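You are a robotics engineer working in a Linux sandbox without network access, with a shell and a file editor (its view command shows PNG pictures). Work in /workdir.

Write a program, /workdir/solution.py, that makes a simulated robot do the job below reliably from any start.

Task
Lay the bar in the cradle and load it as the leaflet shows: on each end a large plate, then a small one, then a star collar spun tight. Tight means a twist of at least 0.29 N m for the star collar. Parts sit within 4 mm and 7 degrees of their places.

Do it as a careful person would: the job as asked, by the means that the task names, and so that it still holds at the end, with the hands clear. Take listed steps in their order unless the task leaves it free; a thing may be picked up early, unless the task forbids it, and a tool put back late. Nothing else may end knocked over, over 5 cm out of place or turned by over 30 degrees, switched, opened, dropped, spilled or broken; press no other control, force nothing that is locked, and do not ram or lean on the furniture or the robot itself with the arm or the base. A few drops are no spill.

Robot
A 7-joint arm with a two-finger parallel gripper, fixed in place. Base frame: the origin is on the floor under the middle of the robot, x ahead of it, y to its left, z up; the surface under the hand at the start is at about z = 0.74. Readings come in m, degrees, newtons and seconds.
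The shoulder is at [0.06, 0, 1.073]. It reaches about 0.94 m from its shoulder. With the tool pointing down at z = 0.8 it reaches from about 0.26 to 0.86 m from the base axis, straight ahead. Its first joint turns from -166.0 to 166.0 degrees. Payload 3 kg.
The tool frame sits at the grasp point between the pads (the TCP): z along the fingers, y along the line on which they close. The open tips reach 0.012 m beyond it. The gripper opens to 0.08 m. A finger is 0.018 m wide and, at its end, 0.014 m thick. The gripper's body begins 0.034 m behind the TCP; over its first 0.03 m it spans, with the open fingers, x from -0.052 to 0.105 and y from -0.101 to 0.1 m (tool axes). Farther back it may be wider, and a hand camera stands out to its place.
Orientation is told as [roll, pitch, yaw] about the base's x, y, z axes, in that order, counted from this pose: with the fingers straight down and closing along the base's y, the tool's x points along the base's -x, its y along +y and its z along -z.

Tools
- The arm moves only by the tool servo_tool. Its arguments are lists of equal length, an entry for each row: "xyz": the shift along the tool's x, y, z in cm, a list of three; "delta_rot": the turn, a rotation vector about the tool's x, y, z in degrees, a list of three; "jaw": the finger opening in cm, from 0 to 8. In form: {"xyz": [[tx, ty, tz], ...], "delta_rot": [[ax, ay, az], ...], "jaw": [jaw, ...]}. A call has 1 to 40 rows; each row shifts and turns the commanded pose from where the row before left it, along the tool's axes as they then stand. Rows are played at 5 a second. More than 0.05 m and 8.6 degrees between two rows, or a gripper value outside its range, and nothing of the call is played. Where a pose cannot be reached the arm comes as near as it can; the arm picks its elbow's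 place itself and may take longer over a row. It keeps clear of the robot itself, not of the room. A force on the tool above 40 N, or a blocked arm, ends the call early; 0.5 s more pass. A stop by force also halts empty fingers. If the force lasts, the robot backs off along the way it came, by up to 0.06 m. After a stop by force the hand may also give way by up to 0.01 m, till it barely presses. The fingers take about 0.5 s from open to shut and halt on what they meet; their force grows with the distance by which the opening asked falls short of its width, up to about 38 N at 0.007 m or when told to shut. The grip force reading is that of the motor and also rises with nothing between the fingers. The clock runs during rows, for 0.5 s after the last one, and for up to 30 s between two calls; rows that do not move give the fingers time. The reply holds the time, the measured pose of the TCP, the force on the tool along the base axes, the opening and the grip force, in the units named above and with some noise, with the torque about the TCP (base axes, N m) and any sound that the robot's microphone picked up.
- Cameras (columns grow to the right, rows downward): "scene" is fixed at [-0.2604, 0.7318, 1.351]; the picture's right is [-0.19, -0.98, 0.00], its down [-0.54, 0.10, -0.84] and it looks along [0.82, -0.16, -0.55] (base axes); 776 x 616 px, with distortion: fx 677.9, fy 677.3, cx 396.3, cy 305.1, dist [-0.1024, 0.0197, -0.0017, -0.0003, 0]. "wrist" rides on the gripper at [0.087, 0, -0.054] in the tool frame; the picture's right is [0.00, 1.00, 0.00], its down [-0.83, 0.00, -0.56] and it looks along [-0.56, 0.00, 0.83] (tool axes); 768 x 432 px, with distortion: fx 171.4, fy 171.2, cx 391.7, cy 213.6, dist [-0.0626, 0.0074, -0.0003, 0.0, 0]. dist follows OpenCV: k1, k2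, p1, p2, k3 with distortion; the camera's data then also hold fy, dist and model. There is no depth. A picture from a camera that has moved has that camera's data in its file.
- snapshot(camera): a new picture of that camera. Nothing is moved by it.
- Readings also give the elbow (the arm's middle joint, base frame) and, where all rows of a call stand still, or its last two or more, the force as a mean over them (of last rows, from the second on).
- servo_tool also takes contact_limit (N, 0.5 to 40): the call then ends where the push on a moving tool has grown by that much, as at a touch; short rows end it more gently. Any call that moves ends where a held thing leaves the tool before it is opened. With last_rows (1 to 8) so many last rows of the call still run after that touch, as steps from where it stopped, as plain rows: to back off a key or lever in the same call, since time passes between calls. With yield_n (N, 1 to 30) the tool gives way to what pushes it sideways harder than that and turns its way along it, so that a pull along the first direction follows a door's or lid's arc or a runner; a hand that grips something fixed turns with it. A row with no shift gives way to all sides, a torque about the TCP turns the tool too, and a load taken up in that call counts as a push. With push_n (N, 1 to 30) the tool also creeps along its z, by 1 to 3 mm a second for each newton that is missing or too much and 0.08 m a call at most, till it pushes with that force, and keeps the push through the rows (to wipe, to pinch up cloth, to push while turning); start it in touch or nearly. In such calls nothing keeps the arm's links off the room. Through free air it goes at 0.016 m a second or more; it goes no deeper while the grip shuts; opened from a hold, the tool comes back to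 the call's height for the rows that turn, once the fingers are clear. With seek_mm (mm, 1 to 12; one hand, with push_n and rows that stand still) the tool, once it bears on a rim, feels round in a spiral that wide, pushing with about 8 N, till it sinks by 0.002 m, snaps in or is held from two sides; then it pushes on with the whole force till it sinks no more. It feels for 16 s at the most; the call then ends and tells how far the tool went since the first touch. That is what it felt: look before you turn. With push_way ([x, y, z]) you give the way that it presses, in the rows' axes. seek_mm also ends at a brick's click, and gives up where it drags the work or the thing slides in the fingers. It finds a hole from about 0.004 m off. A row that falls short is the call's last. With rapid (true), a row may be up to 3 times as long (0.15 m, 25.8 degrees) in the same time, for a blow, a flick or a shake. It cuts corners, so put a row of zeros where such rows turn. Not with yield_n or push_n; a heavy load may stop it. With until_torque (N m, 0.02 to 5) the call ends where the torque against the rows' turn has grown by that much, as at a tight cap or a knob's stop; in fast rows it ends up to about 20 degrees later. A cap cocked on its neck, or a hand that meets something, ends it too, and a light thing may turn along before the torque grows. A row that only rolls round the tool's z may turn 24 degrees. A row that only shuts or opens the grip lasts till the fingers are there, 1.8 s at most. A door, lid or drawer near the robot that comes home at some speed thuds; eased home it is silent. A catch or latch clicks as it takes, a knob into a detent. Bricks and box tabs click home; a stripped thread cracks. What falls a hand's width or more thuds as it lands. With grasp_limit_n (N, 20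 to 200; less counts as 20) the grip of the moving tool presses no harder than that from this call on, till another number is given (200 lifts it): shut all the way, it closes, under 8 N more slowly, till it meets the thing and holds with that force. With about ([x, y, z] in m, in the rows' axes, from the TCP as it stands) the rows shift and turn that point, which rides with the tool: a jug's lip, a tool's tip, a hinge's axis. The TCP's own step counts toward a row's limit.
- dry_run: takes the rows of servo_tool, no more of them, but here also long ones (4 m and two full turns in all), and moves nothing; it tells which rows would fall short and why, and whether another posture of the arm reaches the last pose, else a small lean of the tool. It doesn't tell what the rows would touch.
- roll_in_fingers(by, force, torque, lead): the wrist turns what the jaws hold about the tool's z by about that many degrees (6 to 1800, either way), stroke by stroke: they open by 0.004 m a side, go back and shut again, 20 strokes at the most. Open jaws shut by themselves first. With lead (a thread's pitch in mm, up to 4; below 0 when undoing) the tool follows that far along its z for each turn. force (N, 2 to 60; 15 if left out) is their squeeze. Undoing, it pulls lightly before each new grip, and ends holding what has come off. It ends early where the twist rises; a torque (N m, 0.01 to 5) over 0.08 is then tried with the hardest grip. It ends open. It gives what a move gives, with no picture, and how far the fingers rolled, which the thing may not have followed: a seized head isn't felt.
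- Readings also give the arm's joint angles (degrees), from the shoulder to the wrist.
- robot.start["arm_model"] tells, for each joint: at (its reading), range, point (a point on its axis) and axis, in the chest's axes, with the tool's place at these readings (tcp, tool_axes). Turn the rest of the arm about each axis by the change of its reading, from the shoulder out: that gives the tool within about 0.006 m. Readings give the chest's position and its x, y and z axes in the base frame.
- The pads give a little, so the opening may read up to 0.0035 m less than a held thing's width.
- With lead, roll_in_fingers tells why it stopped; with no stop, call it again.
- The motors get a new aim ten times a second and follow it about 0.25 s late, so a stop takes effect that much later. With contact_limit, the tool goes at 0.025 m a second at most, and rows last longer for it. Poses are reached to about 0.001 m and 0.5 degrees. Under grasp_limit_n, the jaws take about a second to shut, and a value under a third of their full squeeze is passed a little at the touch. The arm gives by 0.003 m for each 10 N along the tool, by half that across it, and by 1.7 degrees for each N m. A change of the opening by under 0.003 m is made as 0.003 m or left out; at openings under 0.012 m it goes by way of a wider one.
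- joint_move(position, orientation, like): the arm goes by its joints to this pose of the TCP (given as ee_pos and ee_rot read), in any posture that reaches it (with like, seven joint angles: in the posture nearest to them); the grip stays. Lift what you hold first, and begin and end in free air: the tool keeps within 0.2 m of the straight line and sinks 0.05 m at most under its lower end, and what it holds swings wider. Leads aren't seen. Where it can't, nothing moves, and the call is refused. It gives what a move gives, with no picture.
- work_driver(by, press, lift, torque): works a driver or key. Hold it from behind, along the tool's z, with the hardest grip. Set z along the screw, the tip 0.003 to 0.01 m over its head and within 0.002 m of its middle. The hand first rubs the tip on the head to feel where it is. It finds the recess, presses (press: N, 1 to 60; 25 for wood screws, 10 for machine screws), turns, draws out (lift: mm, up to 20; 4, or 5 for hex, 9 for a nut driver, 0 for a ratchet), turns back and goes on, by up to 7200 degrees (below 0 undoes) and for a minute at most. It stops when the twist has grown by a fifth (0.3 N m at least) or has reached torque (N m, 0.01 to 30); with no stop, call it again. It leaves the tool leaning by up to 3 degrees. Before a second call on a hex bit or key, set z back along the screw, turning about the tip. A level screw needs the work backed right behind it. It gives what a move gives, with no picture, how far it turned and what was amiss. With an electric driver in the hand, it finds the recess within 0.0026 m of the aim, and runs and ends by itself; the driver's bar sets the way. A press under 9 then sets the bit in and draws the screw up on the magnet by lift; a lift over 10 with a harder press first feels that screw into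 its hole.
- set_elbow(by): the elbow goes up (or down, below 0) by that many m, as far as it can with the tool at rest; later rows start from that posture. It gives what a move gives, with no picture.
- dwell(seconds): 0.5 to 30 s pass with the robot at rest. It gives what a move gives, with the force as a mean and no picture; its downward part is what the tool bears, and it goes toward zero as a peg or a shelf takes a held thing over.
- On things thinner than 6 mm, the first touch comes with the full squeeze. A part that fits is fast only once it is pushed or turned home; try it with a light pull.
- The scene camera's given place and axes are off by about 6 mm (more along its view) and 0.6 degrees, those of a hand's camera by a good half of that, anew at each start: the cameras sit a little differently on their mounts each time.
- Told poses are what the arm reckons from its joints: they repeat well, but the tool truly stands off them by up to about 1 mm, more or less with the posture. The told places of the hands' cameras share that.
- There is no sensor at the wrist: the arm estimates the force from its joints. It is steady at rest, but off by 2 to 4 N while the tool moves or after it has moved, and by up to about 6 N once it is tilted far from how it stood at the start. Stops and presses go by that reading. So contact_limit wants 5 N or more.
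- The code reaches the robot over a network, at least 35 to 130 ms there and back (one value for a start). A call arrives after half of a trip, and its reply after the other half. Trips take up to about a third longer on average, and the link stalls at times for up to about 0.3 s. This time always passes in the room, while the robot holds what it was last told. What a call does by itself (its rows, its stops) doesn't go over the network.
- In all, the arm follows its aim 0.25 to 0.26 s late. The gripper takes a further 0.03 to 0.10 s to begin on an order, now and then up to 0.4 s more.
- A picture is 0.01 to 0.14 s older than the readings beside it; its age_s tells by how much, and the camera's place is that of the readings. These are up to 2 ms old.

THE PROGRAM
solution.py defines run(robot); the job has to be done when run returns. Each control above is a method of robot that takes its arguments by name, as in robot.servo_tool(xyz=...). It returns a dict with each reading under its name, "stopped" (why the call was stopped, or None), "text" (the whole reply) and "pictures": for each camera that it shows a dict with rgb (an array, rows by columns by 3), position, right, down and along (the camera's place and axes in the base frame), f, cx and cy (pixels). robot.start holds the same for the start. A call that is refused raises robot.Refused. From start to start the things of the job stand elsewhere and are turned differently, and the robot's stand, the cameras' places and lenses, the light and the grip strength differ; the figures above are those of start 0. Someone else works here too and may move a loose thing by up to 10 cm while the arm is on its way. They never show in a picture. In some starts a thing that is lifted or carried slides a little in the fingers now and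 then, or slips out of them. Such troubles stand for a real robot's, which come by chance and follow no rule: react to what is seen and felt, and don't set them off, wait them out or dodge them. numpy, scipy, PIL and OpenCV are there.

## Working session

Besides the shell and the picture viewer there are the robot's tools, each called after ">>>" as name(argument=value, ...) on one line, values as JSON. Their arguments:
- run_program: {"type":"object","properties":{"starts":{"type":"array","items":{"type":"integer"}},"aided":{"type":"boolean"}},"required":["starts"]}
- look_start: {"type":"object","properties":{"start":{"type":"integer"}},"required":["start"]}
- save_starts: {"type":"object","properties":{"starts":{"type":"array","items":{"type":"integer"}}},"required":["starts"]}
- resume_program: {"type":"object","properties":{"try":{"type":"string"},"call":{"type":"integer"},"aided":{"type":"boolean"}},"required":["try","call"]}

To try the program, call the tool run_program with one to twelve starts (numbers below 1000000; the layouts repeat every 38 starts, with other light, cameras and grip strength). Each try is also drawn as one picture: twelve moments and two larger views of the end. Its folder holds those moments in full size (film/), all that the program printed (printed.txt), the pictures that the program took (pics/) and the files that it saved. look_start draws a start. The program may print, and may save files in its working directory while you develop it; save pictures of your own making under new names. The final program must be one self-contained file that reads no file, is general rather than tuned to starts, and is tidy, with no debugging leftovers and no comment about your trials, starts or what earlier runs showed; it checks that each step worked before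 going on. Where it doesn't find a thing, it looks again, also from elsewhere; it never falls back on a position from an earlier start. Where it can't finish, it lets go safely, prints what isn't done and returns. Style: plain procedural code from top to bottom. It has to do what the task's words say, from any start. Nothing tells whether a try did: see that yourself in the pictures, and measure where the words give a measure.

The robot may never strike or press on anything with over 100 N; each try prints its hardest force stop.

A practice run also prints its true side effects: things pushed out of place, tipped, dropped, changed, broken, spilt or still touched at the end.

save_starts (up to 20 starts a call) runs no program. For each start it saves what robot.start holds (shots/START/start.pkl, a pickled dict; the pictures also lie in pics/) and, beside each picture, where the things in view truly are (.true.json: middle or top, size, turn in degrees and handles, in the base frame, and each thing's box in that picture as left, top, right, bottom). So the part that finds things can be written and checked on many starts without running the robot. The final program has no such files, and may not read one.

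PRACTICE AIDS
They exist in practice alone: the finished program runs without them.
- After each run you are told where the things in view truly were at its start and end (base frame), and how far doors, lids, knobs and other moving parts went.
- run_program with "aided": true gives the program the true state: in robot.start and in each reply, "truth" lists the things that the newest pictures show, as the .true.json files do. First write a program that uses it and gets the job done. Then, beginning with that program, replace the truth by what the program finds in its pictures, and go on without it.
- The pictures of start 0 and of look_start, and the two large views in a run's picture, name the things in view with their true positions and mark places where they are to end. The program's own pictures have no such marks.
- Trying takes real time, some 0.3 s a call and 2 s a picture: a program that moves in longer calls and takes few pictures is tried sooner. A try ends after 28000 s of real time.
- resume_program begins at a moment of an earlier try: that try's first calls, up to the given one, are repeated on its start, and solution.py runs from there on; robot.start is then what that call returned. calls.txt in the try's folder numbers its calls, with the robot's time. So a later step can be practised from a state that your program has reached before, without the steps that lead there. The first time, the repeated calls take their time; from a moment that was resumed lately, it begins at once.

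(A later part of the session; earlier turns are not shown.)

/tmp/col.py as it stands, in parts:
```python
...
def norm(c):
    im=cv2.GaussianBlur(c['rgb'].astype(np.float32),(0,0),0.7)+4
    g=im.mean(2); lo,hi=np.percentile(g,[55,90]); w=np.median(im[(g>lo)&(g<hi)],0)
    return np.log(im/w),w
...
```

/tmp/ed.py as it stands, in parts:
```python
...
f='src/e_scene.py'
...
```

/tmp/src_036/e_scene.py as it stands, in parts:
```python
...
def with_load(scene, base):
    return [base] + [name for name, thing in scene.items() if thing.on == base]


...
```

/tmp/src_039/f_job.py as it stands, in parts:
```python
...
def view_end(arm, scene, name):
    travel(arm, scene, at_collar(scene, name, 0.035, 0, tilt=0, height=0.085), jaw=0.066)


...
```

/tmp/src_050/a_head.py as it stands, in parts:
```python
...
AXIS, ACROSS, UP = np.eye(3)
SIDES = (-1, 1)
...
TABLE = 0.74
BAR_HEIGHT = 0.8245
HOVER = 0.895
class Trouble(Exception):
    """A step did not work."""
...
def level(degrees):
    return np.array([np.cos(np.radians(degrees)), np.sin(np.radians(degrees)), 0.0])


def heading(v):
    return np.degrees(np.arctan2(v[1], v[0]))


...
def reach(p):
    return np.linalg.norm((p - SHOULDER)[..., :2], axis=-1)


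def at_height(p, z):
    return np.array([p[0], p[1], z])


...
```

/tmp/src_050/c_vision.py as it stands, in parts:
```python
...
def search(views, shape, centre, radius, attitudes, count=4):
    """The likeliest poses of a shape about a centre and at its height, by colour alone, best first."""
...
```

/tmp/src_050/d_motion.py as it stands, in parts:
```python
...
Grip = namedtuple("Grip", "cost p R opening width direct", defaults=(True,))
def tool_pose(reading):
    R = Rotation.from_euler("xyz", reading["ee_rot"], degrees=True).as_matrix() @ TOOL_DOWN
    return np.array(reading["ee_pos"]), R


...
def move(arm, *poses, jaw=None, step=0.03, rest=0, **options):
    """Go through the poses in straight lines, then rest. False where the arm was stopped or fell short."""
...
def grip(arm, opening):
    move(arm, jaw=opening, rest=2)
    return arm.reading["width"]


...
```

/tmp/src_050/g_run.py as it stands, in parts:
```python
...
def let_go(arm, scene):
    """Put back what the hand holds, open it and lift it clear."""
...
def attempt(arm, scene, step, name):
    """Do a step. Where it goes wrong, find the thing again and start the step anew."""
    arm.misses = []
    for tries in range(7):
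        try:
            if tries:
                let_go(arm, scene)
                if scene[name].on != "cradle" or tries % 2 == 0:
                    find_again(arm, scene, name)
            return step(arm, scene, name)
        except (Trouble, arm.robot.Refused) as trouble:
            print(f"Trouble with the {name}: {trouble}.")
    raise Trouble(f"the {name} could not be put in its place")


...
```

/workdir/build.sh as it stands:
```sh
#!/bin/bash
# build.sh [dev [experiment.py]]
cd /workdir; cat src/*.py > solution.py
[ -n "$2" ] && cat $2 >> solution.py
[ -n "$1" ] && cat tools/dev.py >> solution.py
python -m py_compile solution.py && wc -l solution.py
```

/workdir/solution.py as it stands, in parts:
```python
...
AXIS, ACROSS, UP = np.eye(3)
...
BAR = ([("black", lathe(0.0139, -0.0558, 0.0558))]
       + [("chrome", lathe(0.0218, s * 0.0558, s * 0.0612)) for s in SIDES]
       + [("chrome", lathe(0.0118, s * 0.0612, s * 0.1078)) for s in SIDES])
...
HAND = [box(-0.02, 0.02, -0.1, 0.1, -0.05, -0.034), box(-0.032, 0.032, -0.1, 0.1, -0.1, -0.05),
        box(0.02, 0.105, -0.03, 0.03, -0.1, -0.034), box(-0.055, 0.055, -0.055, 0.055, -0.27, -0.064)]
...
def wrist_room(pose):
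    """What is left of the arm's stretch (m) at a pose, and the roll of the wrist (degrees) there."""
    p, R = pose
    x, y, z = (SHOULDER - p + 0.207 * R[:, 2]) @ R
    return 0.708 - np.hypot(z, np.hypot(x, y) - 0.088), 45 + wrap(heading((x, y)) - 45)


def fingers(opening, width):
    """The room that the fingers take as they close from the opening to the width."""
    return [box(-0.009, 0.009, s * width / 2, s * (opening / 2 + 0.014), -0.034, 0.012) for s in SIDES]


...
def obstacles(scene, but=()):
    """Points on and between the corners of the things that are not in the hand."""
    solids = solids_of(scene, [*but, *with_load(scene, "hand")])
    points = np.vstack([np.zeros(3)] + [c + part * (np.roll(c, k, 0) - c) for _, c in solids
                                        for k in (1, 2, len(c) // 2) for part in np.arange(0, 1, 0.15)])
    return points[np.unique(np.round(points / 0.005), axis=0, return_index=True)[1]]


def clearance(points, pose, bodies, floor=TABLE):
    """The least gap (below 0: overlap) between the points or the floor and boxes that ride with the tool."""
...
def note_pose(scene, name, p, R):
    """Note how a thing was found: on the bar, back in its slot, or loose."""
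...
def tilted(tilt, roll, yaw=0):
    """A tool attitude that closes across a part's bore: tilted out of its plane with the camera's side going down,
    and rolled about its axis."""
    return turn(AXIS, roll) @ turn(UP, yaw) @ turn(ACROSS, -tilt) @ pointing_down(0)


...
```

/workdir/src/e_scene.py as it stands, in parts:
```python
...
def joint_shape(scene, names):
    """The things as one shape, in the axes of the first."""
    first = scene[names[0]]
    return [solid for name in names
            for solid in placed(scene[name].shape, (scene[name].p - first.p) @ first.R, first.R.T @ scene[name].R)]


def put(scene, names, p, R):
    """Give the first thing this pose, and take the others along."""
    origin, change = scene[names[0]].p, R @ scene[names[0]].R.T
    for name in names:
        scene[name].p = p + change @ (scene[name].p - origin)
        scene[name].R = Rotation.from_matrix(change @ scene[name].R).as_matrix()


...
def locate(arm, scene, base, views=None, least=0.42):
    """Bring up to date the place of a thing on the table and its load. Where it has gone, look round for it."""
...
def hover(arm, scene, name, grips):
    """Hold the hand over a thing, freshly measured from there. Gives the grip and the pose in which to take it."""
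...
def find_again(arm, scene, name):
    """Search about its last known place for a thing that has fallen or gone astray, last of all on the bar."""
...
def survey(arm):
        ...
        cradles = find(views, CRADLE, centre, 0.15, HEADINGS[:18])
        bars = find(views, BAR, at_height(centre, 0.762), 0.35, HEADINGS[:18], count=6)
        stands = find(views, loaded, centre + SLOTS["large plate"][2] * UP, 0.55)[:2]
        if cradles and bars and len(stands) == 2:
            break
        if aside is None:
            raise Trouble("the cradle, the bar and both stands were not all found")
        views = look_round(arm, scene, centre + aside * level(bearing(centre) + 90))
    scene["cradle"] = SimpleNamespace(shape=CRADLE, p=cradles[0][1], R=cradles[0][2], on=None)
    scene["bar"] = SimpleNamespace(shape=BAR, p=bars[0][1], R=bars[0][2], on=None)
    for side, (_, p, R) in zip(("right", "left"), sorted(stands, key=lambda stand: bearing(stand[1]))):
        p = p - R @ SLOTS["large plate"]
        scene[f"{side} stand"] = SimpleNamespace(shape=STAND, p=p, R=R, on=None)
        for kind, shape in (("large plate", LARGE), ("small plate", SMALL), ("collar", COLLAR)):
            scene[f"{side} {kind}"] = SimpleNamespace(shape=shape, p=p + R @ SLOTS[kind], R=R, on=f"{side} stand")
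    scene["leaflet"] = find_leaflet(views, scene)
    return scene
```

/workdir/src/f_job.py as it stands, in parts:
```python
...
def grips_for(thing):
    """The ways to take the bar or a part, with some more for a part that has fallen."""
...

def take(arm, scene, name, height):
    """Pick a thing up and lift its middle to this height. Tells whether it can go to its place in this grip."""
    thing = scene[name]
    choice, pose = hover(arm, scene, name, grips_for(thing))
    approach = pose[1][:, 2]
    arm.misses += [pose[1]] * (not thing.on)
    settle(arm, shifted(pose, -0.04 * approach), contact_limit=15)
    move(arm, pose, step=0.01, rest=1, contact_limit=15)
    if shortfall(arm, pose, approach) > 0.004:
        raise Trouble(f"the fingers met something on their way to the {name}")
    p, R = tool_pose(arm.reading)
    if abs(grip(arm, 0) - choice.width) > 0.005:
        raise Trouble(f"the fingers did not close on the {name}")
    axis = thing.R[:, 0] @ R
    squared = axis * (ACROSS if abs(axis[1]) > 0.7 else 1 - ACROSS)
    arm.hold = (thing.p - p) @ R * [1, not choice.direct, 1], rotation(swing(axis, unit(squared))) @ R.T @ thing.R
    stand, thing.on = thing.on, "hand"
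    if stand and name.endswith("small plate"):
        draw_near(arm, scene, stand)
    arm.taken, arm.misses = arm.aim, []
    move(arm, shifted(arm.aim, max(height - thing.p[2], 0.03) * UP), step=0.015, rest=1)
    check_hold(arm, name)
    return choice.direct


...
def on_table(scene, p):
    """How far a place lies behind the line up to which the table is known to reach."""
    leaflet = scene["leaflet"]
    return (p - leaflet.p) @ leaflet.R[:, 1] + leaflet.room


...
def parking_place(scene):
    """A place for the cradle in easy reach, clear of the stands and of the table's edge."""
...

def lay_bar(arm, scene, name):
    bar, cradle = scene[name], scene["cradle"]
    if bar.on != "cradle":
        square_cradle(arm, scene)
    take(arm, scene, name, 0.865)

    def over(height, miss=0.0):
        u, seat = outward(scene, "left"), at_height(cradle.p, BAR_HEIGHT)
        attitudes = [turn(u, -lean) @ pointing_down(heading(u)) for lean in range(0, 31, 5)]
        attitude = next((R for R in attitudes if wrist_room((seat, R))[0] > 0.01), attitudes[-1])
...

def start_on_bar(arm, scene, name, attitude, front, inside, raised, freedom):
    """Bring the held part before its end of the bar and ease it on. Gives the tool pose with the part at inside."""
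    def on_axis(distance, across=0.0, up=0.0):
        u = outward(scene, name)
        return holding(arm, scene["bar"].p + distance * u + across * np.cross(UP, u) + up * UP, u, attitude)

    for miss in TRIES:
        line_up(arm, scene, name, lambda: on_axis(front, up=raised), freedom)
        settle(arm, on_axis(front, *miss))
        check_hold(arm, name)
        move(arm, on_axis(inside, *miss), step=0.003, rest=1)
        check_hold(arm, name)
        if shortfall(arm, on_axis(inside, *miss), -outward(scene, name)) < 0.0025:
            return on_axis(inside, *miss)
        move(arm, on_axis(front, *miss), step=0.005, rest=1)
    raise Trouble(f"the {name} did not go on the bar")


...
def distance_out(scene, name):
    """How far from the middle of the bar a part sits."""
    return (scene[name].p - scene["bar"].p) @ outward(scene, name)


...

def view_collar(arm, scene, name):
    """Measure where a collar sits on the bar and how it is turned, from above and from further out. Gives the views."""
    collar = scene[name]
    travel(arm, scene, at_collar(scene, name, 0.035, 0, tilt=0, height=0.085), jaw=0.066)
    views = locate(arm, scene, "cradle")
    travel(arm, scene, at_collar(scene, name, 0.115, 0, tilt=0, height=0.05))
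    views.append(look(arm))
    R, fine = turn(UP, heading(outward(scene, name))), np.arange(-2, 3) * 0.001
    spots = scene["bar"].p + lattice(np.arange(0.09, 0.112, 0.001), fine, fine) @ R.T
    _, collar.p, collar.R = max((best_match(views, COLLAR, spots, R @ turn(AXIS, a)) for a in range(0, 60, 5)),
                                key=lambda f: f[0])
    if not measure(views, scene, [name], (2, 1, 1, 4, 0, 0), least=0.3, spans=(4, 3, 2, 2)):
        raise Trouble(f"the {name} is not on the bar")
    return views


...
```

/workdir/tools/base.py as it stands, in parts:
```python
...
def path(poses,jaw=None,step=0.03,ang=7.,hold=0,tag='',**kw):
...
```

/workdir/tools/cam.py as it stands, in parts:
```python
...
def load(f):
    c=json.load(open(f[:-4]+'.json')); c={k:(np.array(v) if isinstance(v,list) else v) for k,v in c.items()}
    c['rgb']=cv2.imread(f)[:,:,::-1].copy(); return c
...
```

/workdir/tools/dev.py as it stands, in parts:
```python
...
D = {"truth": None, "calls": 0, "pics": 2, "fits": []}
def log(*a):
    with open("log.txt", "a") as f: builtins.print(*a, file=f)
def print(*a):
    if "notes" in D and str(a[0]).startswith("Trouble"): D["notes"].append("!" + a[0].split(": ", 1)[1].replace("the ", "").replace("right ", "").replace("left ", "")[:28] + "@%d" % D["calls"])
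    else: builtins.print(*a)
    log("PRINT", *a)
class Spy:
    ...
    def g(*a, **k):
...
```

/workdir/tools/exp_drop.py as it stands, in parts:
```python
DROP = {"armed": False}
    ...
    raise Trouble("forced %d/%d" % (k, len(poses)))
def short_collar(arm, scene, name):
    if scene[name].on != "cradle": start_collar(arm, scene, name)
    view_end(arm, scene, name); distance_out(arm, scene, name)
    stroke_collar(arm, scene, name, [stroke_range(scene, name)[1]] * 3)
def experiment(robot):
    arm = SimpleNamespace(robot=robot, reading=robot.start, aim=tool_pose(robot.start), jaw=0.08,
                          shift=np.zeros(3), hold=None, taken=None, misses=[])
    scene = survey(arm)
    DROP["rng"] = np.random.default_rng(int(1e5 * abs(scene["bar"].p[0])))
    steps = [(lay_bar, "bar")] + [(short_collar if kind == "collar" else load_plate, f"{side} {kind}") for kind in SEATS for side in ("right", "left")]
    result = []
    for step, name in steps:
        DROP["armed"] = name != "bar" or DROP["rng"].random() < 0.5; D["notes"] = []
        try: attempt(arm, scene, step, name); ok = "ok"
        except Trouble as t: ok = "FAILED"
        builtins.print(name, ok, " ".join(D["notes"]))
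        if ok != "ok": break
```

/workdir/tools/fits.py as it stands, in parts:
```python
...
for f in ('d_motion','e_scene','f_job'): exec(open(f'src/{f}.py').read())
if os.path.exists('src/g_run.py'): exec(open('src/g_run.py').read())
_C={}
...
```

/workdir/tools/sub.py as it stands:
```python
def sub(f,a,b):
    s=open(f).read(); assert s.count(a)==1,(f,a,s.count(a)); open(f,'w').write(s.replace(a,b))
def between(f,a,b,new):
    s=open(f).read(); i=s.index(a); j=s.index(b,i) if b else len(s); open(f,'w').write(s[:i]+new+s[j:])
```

```bash
cd /workdir && for s in 15 24 21 29 27 12 28; do echo "== $s"; grep -h "CHOOSE\|^POSE\|PRINT" runs/037_start$s/log.txt | tail -9 | cut -c1-150; done; grep -h "PRINT\|out of reach" runs/038_start13/log.txt | cut -c1-260 | head -8
```

```text
== 15
CHOOSE bar None cost 24 hand -6.0 fingers -0.5 stretch 0.249 roll 93 lean 24
PRINT Trouble: the fingers met something on their way to the bar.
POSE 0.56 [0.4746 0.436  0.77  ] tilt 84 true (array([ 1., -0.,  1.]), 84)
CHOOSE bar None cost 24 hand -6.0 fingers -0.5 stretch 0.250 roll 94 lean 24
PRINT Trouble: the fingers met something on their way to the bar.
POSE 0.57 [0.4746 0.4361 0.7695] tilt 83 true (array([1., 0., 1.]), 84)
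CHOOSE bar None cost 24 hand -4.5 fingers -0.4 stretch 0.253 roll 93 lean 26
PRINT Trouble: the fingers met something on their way to the bar.
PRINT calls 118 real 406
== 24
CHOOSE bar None cost 24 hand -6.6 fingers -6.7 stretch 0.168 roll 94 lean 26
PRINT Trouble: the fingers met something on their way to the bar.
POSE 0.53 [0.4295 0.5826 0.7671] tilt 84 true (array([ 1., -0., -3.]), 84)
CHOOSE bar None cost 16 hand -8.0 fingers -4.8 stretch 0.147 roll 94 lean 17
PRINT Trouble: the fingers met something on their way to the bar.
POSE 0.54 [0.4296 0.5827 0.7672] tilt 84 true (array([ 1., -0., -3.]), 84)
CHOOSE bar None cost 16 hand -7.9 fingers -5.0 stretch 0.147 roll 94 lean 17
PRINT Trouble: the fingers met something on their way to the bar.
PRINT calls 117 real 334
== 21
CHOOSE right large plate None cost 0 hand 9.6 fingers -0.3 stretch 0.142 roll 8 lean 1
PRINT Trouble: the fingers met something on their way to the right large plate.
POSE 0.70 [0.6098 0.3427 0.7843] tilt 90 true (array([-0.,  1., -2.]), 90)
CHOOSE right large plate None cost 0 hand 9.1 fingers -0.2 stretch 0.143 roll 8 lean 1
PRINT Trouble: the fingers met something on their way to the right large plate.
POSE 0.72 [0.6096 0.3427 0.7846] tilt 90 true (array([-0.,  1., -1.]), 90)
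CHOOSE right large plate None cost 0 hand 9.0 fingers -0.3 stretch 0.150 roll 8 lean 1
PRINT Trouble: the fingers met something on their way to the right large plate.
PRINT calls 126 real 295
== 29
CHOOSE right large plate None cost 100 hand -0.2 fingers 6.2 stretch 0.212 roll 41 lean 17
PRINT Trouble: the fingers met something on their way to the right large plate.
POSE 0.65 [0.4429 0.4626 0.754 ] tilt 12 true (array([-0.,  2., -1.]), 11)
CHOOSE right large plate None cost 100 hand 2.0 fingers 7.9 stretch 0.212 roll 40 lean 18
PRINT Trouble: the fingers met something on their way to the right large plate.
POSE 0.66 [0.4437 0.4639 0.751 ] tilt 9 true (array([ 1.,  3., -4.]), 11)
CHOOSE right large plate None cost 100 hand -0.9 fingers -4.2 stretch 0.180 roll 42 lean 16
PRINT Trouble: the fingers met something on their way to the right large plate.
PRINT calls 181 real 464
== 27
POSE 0.71 [0.5983 0.4222 0.7485] tilt 7 true (array([ 0.,  0., -3.]), 6)
CHOOSE right large plate None cost 100 hand 0.3 fingers -0.3 stretch 0.095 roll 133 lean 13
PRINT Trouble: the fingers met something on their way to the right large plate.
POSE 0.70 [0.5991 0.4235 0.7487] tilt 7 true (array([ 0.,  1., -2.]), 6)
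CHOOSE right large plate None cost 100 hand -1.9 fingers 1.8 stretch 0.118 roll 36 lean 13
POSE 0.71 [0.5068 0.4104 0.7522] tilt 12 true (array([ 1., -1., -2.]), 171)
CHOOSE right large plate None cost 100 hand 1.4 fingers 5.8 stretch 0.215 roll 38 lean 20
PRINT Trouble: the fingers met something on their way to the right large plate.
PRINT calls 163 real 385
== 12
CHOOSE right collar None cost 121 hand 5.9 fingers 4.8 stretch 0.024 roll -23 lean 25
PRINT Trouble: the fingers met something on their way to the right collar.
POSE 0.59 [0.7612 0.4417 0.7454] tilt 5 true (array([ 0.,  1., -4.]), 180)
CHOOSE right collar None cost 121 hand 5.9 fingers 4.8 stretch 0.023 roll -25 lean 25
PRINT Trouble: the fingers met something on their way to the right collar.
POSE 0.60 [0.7617 0.4418 0.7448] tilt 5 true (array([ 1.,  1., -4.]), 180)
CHOOSE right collar None cost 121 hand 5.9 fingers 4.8 stretch 0.023 roll -25 lean 25
PRINT Trouble: the fingers met something on their way to the right collar.
PRINT calls 308 real 794
== 28
POSE 0.34 [0.2661 0.6155 0.7607] tilt 39 true (array([-2., -0.,  7.]), 15)
POSE 0.38 [0.269  0.6155 0.7513] tilt 15 true (array([ 1., -1., -3.]), 15)
POSE 0.30 [0.2795 0.6336 0.819 ] tilt 88 true (array([12., 18., 65.]), 15)
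POSE 0.40 [0.3745 0.3377 0.7697] tilt 77 true (array([ -84., -237.,  -55.]), 90)
POSE 0.32 [0.2677 0.615  0.7552] tilt 27 true (array([-0., -1.,  1.]), 15)
POSE 0.42 [0.2679 0.6151 0.7539] tilt 21 true (array([-0., -1., -0.]), 15)
POSE 0.61 [0.2935 0.6322 0.8249] tilt 89 true (array([25., 16., 71.]), 15)
PRINT Trouble: the left collar is not on the bar.
PRINT calls 532 real 1618
PRINT Trouble with the right small plate: the right small plate slipped out of the fingers.
PRINT Trouble with the right small plate: the right small plate slipped out of the fingers.
PRINT Trouble with the right small plate: the right small plate slipped out of the fingers.
  [152] servo n19 j0.0 t290 p [0.5445, 0.5006, 0.8642] [-8.1, 50.2, -23.5] F [0.8, 0.9, -1.1] w 0.0721 20.6 q [44, 81, -38, 27, 73, 116, 52]  out of reach, approached as far as the arm can: row 14 (row 14: the arm is stretched; short by 0.004 m and 2.0 degrees
PRINT Trouble with the right small plate: the place is out of reach.
  [176] servo n19 j0.0 t348 p [0.5463, 0.5007, 0.8639] [-7.0, 50.6, -22.8] F [1.8, 0.9, -0.4] w 0.0729 19.8 q [43, 82, -38, 24, 74, 117, 52]  out of reach, approached as far as the arm can: row 14 (row 14: the arm is stretched; short by 0.004 m and 2.0 degrees
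PRINT Trouble with the right small plate: the place is out of reach.
  [200] servo n19 j0.0 t406 p [0.5472, 0.499, 0.8651] [-7.9, 50.3, -23.7] F [0.9, -0.1, -0.6] w 0.0726 20.0 q [40, 83, -31, 20, 67, 116, 55]  out of reach, approached as far as the arm can: row 14 (row 14: the arm is stretched; short by 0.005 m and 2.0 degrees
```

```bash
cd /workdir && python - <<'E'
import cv2,glob,numpy as np
ims=[]
for s in (15,24,21,29,27,12,28):
    fs=sorted(glob.glob(f'runs/037_start{s}/film/*'))
    print(s,[f.split('/')[-1] for f in fs][-3:])
    im=cv2.imread(f'runs/037_start{s}/film.png'); ims.append(im[600:1000,60:580])
ims.append(ims[0]*0)
cv2.imwrite('/tmp/m.png',np.vstack([np.hstack(ims[:4]),np.hstack(ims[4:])]))
E
```

```text
15 ['09_262s.png', '10_300s.png', '11_348s.png']
24 ['09_227s.png', '10_264s.png', '11_300s.png']
21 ['09_205s.png', '10_233s.png', '11_262s.png']
29 ['09_313s.png', '10_367s.png', '11_428s.png']
27 ['09_260s.png', '10_325s.png', '11_366s.png']
12 ['09_436s.png', '10_550s.png', '11_672s.png']
28 ['09_951s.png', '10_1131s.png', '11_1296s.png']
```

View /tmp/m.png

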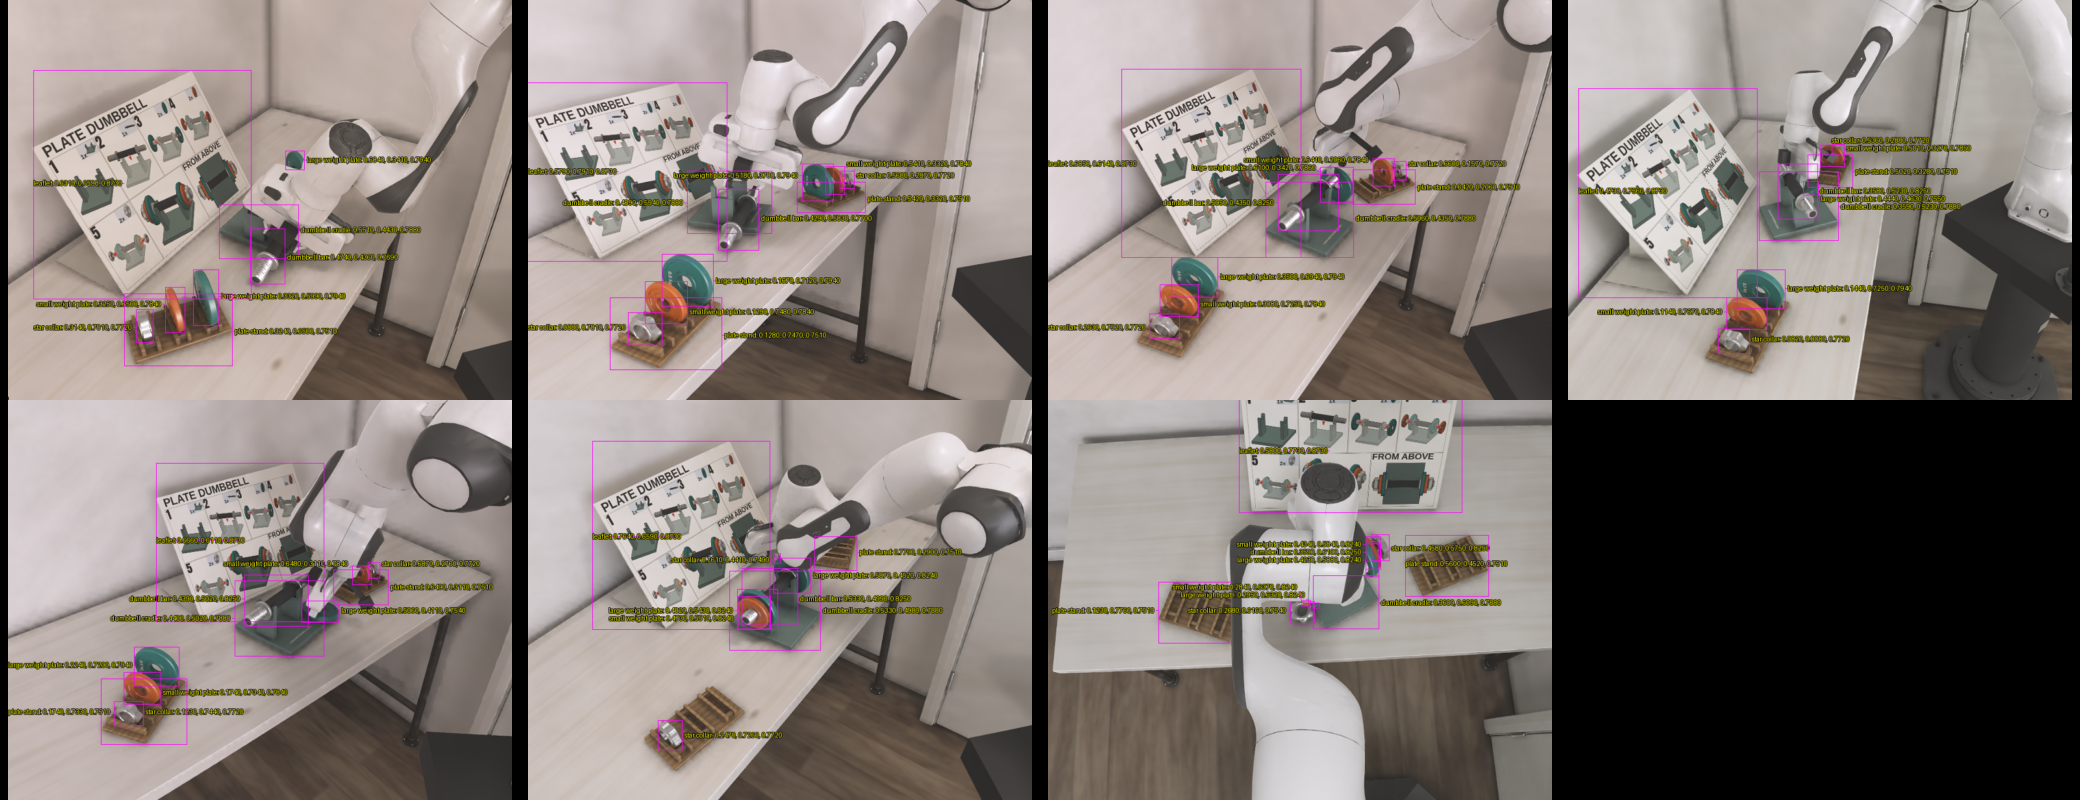

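```bash
cd /workdir && python - <<'E'
import re,glob,numpy as np
for d in sorted(glob.glob('runs/0[2-5]*')):
    if d[5:8] in('037','035','051','052','053'): continue
    try: L=open(d+'/log.txt').read().split('\n')
    except: continue
    cr=None
    for i,l in enumerate(L):
        if l.startswith('PRINT') and ('slipped out' in l or 'left the tool' in l or 'does not show in the hand' in l):
            # last hand position, previous context
            j=i
            while not re.search(r' p \[',L[j]): j-=1
            k=i
            while not L[k].startswith('>> '): k-=1
            n=sum(' p [' in x for x in L[k:i])
            pose=[x for x in L[i:i+80] if x.startswith('POSE')][:2]
            ch=[x for x in L[i:i+90] if x.startswith('CHOOSE')][:1]
            nxt=[x for x in L[i+1:i+130] if x.startswith('PRINT Tr')][:1]
            print(d[5:],l[19:42],'|',L[k][3:17],n,re.search(r' p (\[.*?\])',L[j])[1],'|',pose and pose[0][5:48],'|',ch and ch[0].split('cost')[0][-12:]+ch[0].split('cost')[1][:30],'|',nxt and nxt[0][-40:])
E
```

```text
034_start1 eft collar slipped out  | take left coll 6 [0.1493, 0.6874, 0.831] | [] | [] | []
034_start3 ed in row 8: the held t | start_on_bar r 1 [0.707, 0.2021, 0.8565] | [] | [] | []
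036_start0 ed in row 31: the held  | start_on_bar r 1 [0.6292, 0.48, 0.8711] | [] | [] | []
036_start13 ight large plate slippe | take right lar 6 [0.5084, 0.3702, 0.8615] | [] | [] | []
036_start3 eft large plate slipped | take left larg 6 [0.4257, 0.6074, 0.8614] | [] | [] | []
038_start13 the right small plate:  | take right sma 6 [0.5498, 0.3369, 0.8523] | 0.77 [0.5195 0.3524 0.7662] tilt 3 true (ar |  plate None  108 hand 10.8 fingers -0.6 st |  small plate slipped out of the fingers.
038_start13 the right small plate:  | take right sma 6 [0.5198, 0.3518, 0.8283] | 0.77 [0.5198 0.3505 0.7658] tilt 3 true (ar |  plate None  108 hand 10.1 fingers -0.4 st |  small plate slipped out of the fingers.
038_start13 the right small plate:  | take right sma 6 [0.5197, 0.3501, 0.8284] | 0.76 [0.5201 0.3501 0.7664] tilt 1 true (ar |  plate None  108 hand 15.6 fingers 2.0 str |  small plate: the place is out of reach.
039_start60 the left small plate: t | take left smal 6 [0.2555, 0.6562, 0.8517] | 0.72 [0.2561 0.6559 0.7847] tilt 90 true (a |  left stand  0 hand 49.5 fingers 14.3 stre | []
039_start65 the left large plate: t | take left larg 6 [0.2245, 0.7188, 0.8623] | 0.82 [0.2256 0.723  0.793 ] tilt 90 true (a |  left stand  0 hand 45.2 fingers 14.2 stre |  commanded pose is now the measured one.
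039_start65 the right small plate:  | start_on_bar r 1 [0.5446, 0.435, 0.8528] | 0.80 [0.5829 0.4153 0.7471] tilt 7 true (ar |  plate None  131 hand 6.5 fingers 2.4 stre | right collar slipped out of the fingers.
039_start65 the right collar: the r | take right col 6 [0.6848, 0.2801, 0.8267] | 0.79 [0.6681 0.2906 0.7698] tilt 9 true (ar | collar None  60 hand 13.1 fingers -0.7 str | []
039_start65 the left collar: the le | take left coll 6 [0.1245, 0.7433, 0.827] | 0.67 [0.1241 0.7489 0.7709] tilt 88 true (a | collar None  15 hand 20.7 fingers 0.7 stre | []
039_start70 the left large plate: t | take left larg 6 [0.1955, 0.7083, 0.8615] | 0.74 [0.1971 0.7089 0.7923] tilt 90 true (a |  left stand  0 hand 45.4 fingers 14.2 stre |  commanded pose is now the measured one.
039_start70 the left small plate: s | start_on_bar l 1 [0.3076, 0.565, 0.8713] | 0.81 [0.2839 0.5983 0.7749] tilt 90 true (a |  plate None  20 hand 5.4 fingers 44.0 stre | []
039_start71 the left small plate: t | take left smal 6 [0.0767, 0.7092, 0.8513] | 0.65 [0.075  0.7083 0.7822] tilt 90 true (a |  left stand  0 hand 49.7 fingers 14.3 stre | []
050_start101 the right small plate:  | start_on_bar r 1 [0.5703, 0.4731, 0.8714] | 0.75 [0.606  0.4138 0.767 ] tilt 3 true (ar |  plate None  108 hand 11.7 fingers 2.5 str |  small plate: the place is out of reach.
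050_start106 the right large plate:  | take right lar 6 [0.7382, 0.3909, 0.8621] | 0.78 [0.7391 0.392  0.7918] tilt 90 true (a | right stand  0 hand 45.0 fingers 14.2 stre | []
050_start60 the right collar: the r | take right col 6 [0.7137, 0.2374, 0.8256] | 0.67 [0.7141 0.2362 0.773 ] tilt 89 true (a | right stand  15 hand 18.1 fingers 2.6 stre | []
```

```bash
cd /workdir && ./build.sh && cat > /tmp/t.py <<'E'
import pickle,glob,sys
sys.path.insert(0,'/workdir')
from solution import *
for s in (15,24,29):
    d=f'runs/037_start{s}'
    P=[x for x in pickle.load(open(d+'/poses.pkl','rb')) if len(x['shape'])==5 and x['found'][0]>0.43]
    st=sorted(glob.glob(d+'/state_*.pkl'),key=lambda f:int(f.split('_')[-1][:-4]))
    scene=pickle.load(open(st[1],'rb'))[1][0]
    scene['bar'].shape=BAR
    for x in P[:2]:
        note_pose(scene,'bar',*x['found'][1:]); t=scene['bar']; c=scene['cradle']
        print(s,'bar in cradle axes',((t.p-c.p)@c.R).round(3),(t.R[:,0]@c.R).round(2))
        pts=obstacles(scene,['bar']); out=[]
        for lean in range(-40,41,8):
          for tilt in (0,-10,-20,-30,10,20):
            for off in (0,-.012,.012,-.024,.024,-.085,.085):
              for yaw in (0,180):
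                R=tilted(tilt,lean,yaw); p=off*AXIS-(0.002+0.0002*abs(lean))*R[:,2]
                pose=t.p+t.R@p,t.R@R
                h,f=clearance(pts,pose,HAND),clearance(pts,pose,fingers(0.046,0.027))
                if abs(wrist_room(pose)[1]-45)<142 and wrist_room(pose)[0]>0: out.append((round(1e3*min(h-.006,f),1),lean,tilt,off,yaw))
        for off in (0,.012,.024,.085):
            print('   off',off,sorted([o for o in out if abs(o[3])==off],key=lambda o:-min(o[0],2)+.01*(abs(o[1])+abs(o[2])))[:3])
E
python /tmp/t.py
```

```text
1227 solution.py
15 bar in cradle axes [0.051 0.058 0.029] [-0.99 -0.09  0.12]
   off 0 [(np.float64(-0.3), 32, -10, 0, 180), (np.float64(-0.6), 24, -30, 0, 180), (np.float64(-2.2), 16, -30, 0, 180)]
   off 0.012 [(np.float64(3.0), 8, -20, -0.012, 180), (np.float64(2.8), 8, -30, -0.012, 180), (np.float64(1.8), -8, 20, -0.012, 0)]
   off 0.024 [(np.float64(3.2), 8, -10, -0.024, 180), (np.float64(2.0), 24, 0, -0.024, 0), (np.float64(2.0), 24, 0, -0.024, 180)]
   off 0.085 [(np.float64(2.9), 0, 0, -0.085, 0), (np.float64(4.9), 8, 0, -0.085, 0), (np.float64(2.3), 8, 0, -0.085, 180)]
15 bar in cradle axes [0.052 0.058 0.031] [-0.99 -0.1   0.1 ]
   off 0 [(np.float64(1.4), 32, -10, 0, 180), (np.float64(0.2), 32, 0, 0, 0), (np.float64(0.2), 32, 0, 0, 180)]
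   off 0.012 [(np.float64(2.0), -8, 20, -0.012, 0), (np.float64(2.3), 8, -20, -0.012, 180), (np.float64(3.4), 16, -20, -0.012, 180)]
   off 0.024 [(np.float64(2.1), 0, 10, -0.024, 0), (np.float64(3.5), 8, -10, -0.024, 180), (np.float64(3.5), 8, 10, -0.024, 0)]
   off 0.085 [(np.float64(5.7), 0, 0, -0.085, 0), (np.float64(8.2), 8, 0, -0.085, 0), (np.float64(3.3), 8, 0, -0.085, 180)]
24 bar in cradle axes [-0.049 -0.038  0.027] [0.99 0.   0.11]
   off 0 [(np.float64(-5.8), 24, -30, 0, 180), (np.float64(-7.4), 40, -10, 0, 0), (np.float64(-7.4), 40, 10, 0, 180)]
   off 0.012 [(np.float64(-1.4), 24, -20, -0.012, 180), (np.float64(-1.7), 24, -30, -0.012, 180), (np.float64(-4.2), 0, 20, -0.012, 0)]
   off 0.024 [(np.float64(1.3), 24, -20, -0.024, 180), (np.float64(-0.2), 32, -20, 0.024, 0), (np.float64(-0.6), 24, -30, -0.024, 180)]
   off 0.085 [(np.float64(6.7), 0, 0, -0.085, 0), (np.float64(3.3), -8, 0, -0.085, 0), (np.float64(4.7), 8, 0, -0.085, 0)]
24 bar in cradle axes [-0.048 -0.037  0.028] [0.99 0.01 0.1 ]
   off 0 [(np.float64(-5.0), 24, -30, 0, 180), (np.float64(-7.5), 40, -10, 0, 0), (np.float64(-7.5), 40, 10, 0, 180)]
   off 0.012 [(np.float64(-1.6), 24, -20, -0.012, 180), (np.float64(-1.6), 24, -30, -0.012, 180), (np.float64(-4.8), 0, 20, -0.012, 0)]
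   off 0.024 [(np.float64(0.7), 24, -20, -0.024, 180), (np.float64(-0.1), 24, -30, -0.024, 180), (np.float64(-0.4), 32, -20, 0.024, 0)]
   off 0.085 [(np.float64(7.7), 0, 0, -0.085, 0), (np.float64(4.3), -8, 0, -0.085, 0), (np.float64(5.5), 8, 0, -0.085, 0)]
29 bar in cradle axes [-0.08  -0.031  0.029] [ 0.96 -0.26  0.12]
   off 0 [(np.float64(3.4), 32, 0, 0, 180), (np.float64(2.7), 24, -20, 0, 180), (np.float64(0.8), 24, -30, 0, 180)]
   off 0.012 [(np.float64(2.0), 32, 0, -0.012, 180), (np.float64(4.3), 24, -20, -0.012, 180), (np.float64(4.6), 16, -30, -0.012, 180)]
   off 0.024 [(np.float64(3.0), 24, -10, -0.024, 0), (np.float64(5.5), 8, -30, -0.024, 180), (np.float64(2.7), 32, -10, -0.024, 0)]
   off 0.085 [(np.float64(6.4), 0, -10, -0.085, 180), (np.float64(4.7), 16, 0, 0.085, 180), (np.float64(2.9), -8, -10, -0.085, 180)]
29 bar in cradle axes [-0.076 -0.031  0.028] [ 0.94 -0.31  0.12]
   off 0 [(np.float64(2.2), 24, -30, 0, 180), (np.float64(1.0), 24, -20, 0, 180), (np.float64(0.5), 32, -10, 0, 180)]
   off 0.012 [(np.float64(3.4), 32, 0, -0.012, 180), (np.float64(2.7), 24, -20, -0.012, 180), (np.float64(1.4), 16, -30, -0.012, 180)]
   off 0.024 [(np.float64(2.0), 32, 0, -0.024, 180), (np.float64(2.2), 8, -30, -0.024, 180), (np.float64(3.2), 32, -10, -0.024, 0)]
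   off 0.085 [(np.float64(5.7), 0, -10, -0.085, 180), (np.float64(2.2), -8, -10, -0.085, 180), (np.float64(3.4), 8, -10, -0.085, 180)]
```

```bash
cd /workdir && python - <<'E'
exec(open('tools/sub.py').read())
f='src/f_job.py'
sub(f,'''def take(arm, scene, name, height):
    """Pick a thing up and lift its middle to this height. Tells whether it can go to its place in this grip."""
    thing = scene[name]
    choice, pose = hover(arm, scene, name, grips_for(thing))
    approach = pose[1][:, 2]
    arm.misses += [pose[1]] * (not thing.on)
''','''def seize(arm, scene, name, grips):
    """Shut the fingers on a thing in the best of the grips. Gives that grip and the tool's pose before they shut."""
    choice, pose = hover(arm, scene, name, grips)
    approach = pose[1][:, 2]
    arm.misses += [pose[1]] * (not scene[name].on)
''')
sub(f,'''    p, R = tool_pose(arm.reading)
    if abs(grip(arm, 0) - choice.width) > 0.005:
        raise Trouble(f"the fingers did not close on the {name}")
    axis = thing.R[:, 0] @ R
''','''    pose = tool_pose(arm.reading)
    if abs(grip(arm, 0) - choice.width) > 0.005:
        raise Trouble(f"the fingers did not close on the {name}")
    return choice, pose


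def take(arm, scene, name, height):
    """Pick a thing up and lift its middle to this height. Tells whether it can go to its place in this grip."""
    thing = scene[name]
    choice, (p, R) = seize(arm, scene, name, grips_for(thing))
    axis = thing.R[:, 0] @ R
''')
sub(f,'''def lay_bar(arm, scene, name):
''','''def drag(arm, scene, name, shift):
    """Draw a thing that the fingers hold over the table, and let go of it."""
    thing, (p, R) = scene[name], tool_pose(arm.reading)
    move(arm, (p + 0.001 * UP + shift, R), step=0.008, rest=1)
    put(scene, with_load(scene, name), thing.p + (tool_pose(arm.reading)[0] - p) * [1, 1, 0], thing.R)
    grip(arm, 0.05)
    move(arm, (at_height(arm.aim[0], HOVER + 0.02), arm.aim[1]), rest=1)


def slide(arm, scene, name, shift):
    """Shift the fallen bar by one of its ends, or the cradle by the bar in it."""
    if name == "bar":
        grips = [g._replace(p=g.p + s * 0.085 * AXIS, width=0.023) for g in grips_for(scene[name]) for s in SIDES]
    else:
        grips = [Grip(abs(lean), (BAR_HEIGHT - TABLE + 0.004) * UP, tilted(-14, lean, yaw), 0.046, 0.029)
                 for lean in range(-20, 21, 5) for yaw in (0, 180)]
    arm.misses = []
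    seize(arm, scene, name, grips)
    drag(arm, scene, name, shift)
    arm.misses = []


def make_room(arm, scene, name):
    """Part a fallen thing from the cradle that it lies against."""
    mover, other = ("bar", "cradle") if name == "bar" else ("cradle", name)
    thing, names = scene[mover], with_load(scene, mover)
    bodies, points = [corners for _, corners in joint_shape(scene, names)], obstacles(scene, but=[*names, other])

    def cost(shift):
        p = thing.p + shift
        faults = [0.02 - clearance(points, (p, thing.R), bodies, 0), reach(p) - 0.72, 0.05 - on_table(scene, p)]
        return np.maximum(faults, 0) @ [10, 3, 10] - np.linalg.norm((p - scene[other].p)[:2])

    away = heading(thing.p - scene[other].p)
    slide(arm, scene, mover, min((r * level(away + a) for r in (0.04, 0.06, 0.08) for a in range(-75, 76, 15)), key=cost))
    find_again(arm, scene, name)


def lay_bar(arm, scene, name):
''')
between(f,'''    p, R = tool_pose(arm.reading)
    move(arm, (p + 0.001 * UP + parking_place''','''def start_on_bar(''','''    drag(arm, scene, "cradle", parking_place(scene) - cradle.p)
    locate(arm, scene, "cradle")
    cradle.home = cradle.p


''')
sub('src/e_scene.py','''p=cradles[0][1], R=cradles[0][2], on=None)''','''p=cradles[0][1], R=cradles[0][2], on=None, home=cradles[0][1])''')
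sub('src/g_run.py','''    arm.misses = []
    for tries in range(7):
        try:
            if tries:
                let_go(arm, scene)
                if scene[name].on != "cradle" or tries % 2 == 0:
                    find_again(arm, scene, name)
            return step(arm, scene, name)
''','''    thing, cradle, arm.misses = scene[name], scene["cradle"], []
    for tries in range(9):
        try:
            if tries:
                let_go(arm, scene)
                if thing.on != "cradle" or tries % 2 == 0:
                    find_again(arm, scene, name)
                if tries % 3 == 2 and not thing.on and np.linalg.norm((thing.p - cradle.p)[:2]) < 0.155:
                    make_room(arm, scene, name)
            elif np.linalg.norm(cradle.home - cradle.p) > 0.03:
                slide(arm, scene, "cradle", cradle.home - cradle.p)
            return step(arm, scene, name)
''')
sub('tools/exp_drop.py','''    view_end(arm, scene, name); distance_out(arm, scene, name)
''','''    view_collar(arm, scene, name)
''')
sub('tools/exp_drop.py','''def short_collar''','''_slide = slide
def slide(arm, scene, name, shift):
    D["notes"].append("SLIDE-%s%.0f@%d" % (name[0], 1e3 * np.linalg.norm(shift), D["calls"])); log(">> slide", name, shift); _slide(arm, scene, name, shift)
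def short_collar''')
sub('tools/exp_drop.py','''DROP["armed"] = name != "bar" or DROP["rng"].random() < 0.5''','''DROP["armed"] = DROP["rng"].random() < 0.7''')
E
cat tools/sub.py; grep -n "def lay_bar" -A36 src/f_job.py | tail -16; ./build.sh dev tools/exp_drop.py
```

```text
def sub(f,a,b):
    s=open(f).read(); assert s.count(a)==1,(f,a,s.count(a)); open(f,'w').write(s.replace(a,b))
def between(f,a,b,new):
    s=open(f).read(); i=s.index(a); j=s.index(b,i) if b else len(s); open(f,'w').write(s[:i]+new+s[j:])
259-    else:
260-        raise Trouble("the bar did not go into the cradle")
261-    bar.p, bar.R, bar.on = at_height(cradle.p, BAR_HEIGHT), cradle.R, "cradle"
262-    drag(arm, scene, "cradle", parking_place(scene) - cradle.p)
263-    locate(arm, scene, "cradle")
264-    cradle.home = cradle.p
265-
266-
267-def start_on_bar(arm, scene, name, attitude, front, inside, raised, freedom):
268-    """Bring the held part before its end of the bar and ease it on. Gives the tool pose with the part at inside."""
269-    def on_axis(distance, across=0.0, up=0.0):
270-        u = outward(scene, name)
271-        return holding(arm, scene["bar"].p + distance * u + across * np.cross(UP, u) + up * UP, u, attitude)
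272-
273-    for miss in TRIES:
274-        line_up(arm, scene, name, lambda: on_axis(front, up=raised), freedom)
1395 solution.py
```

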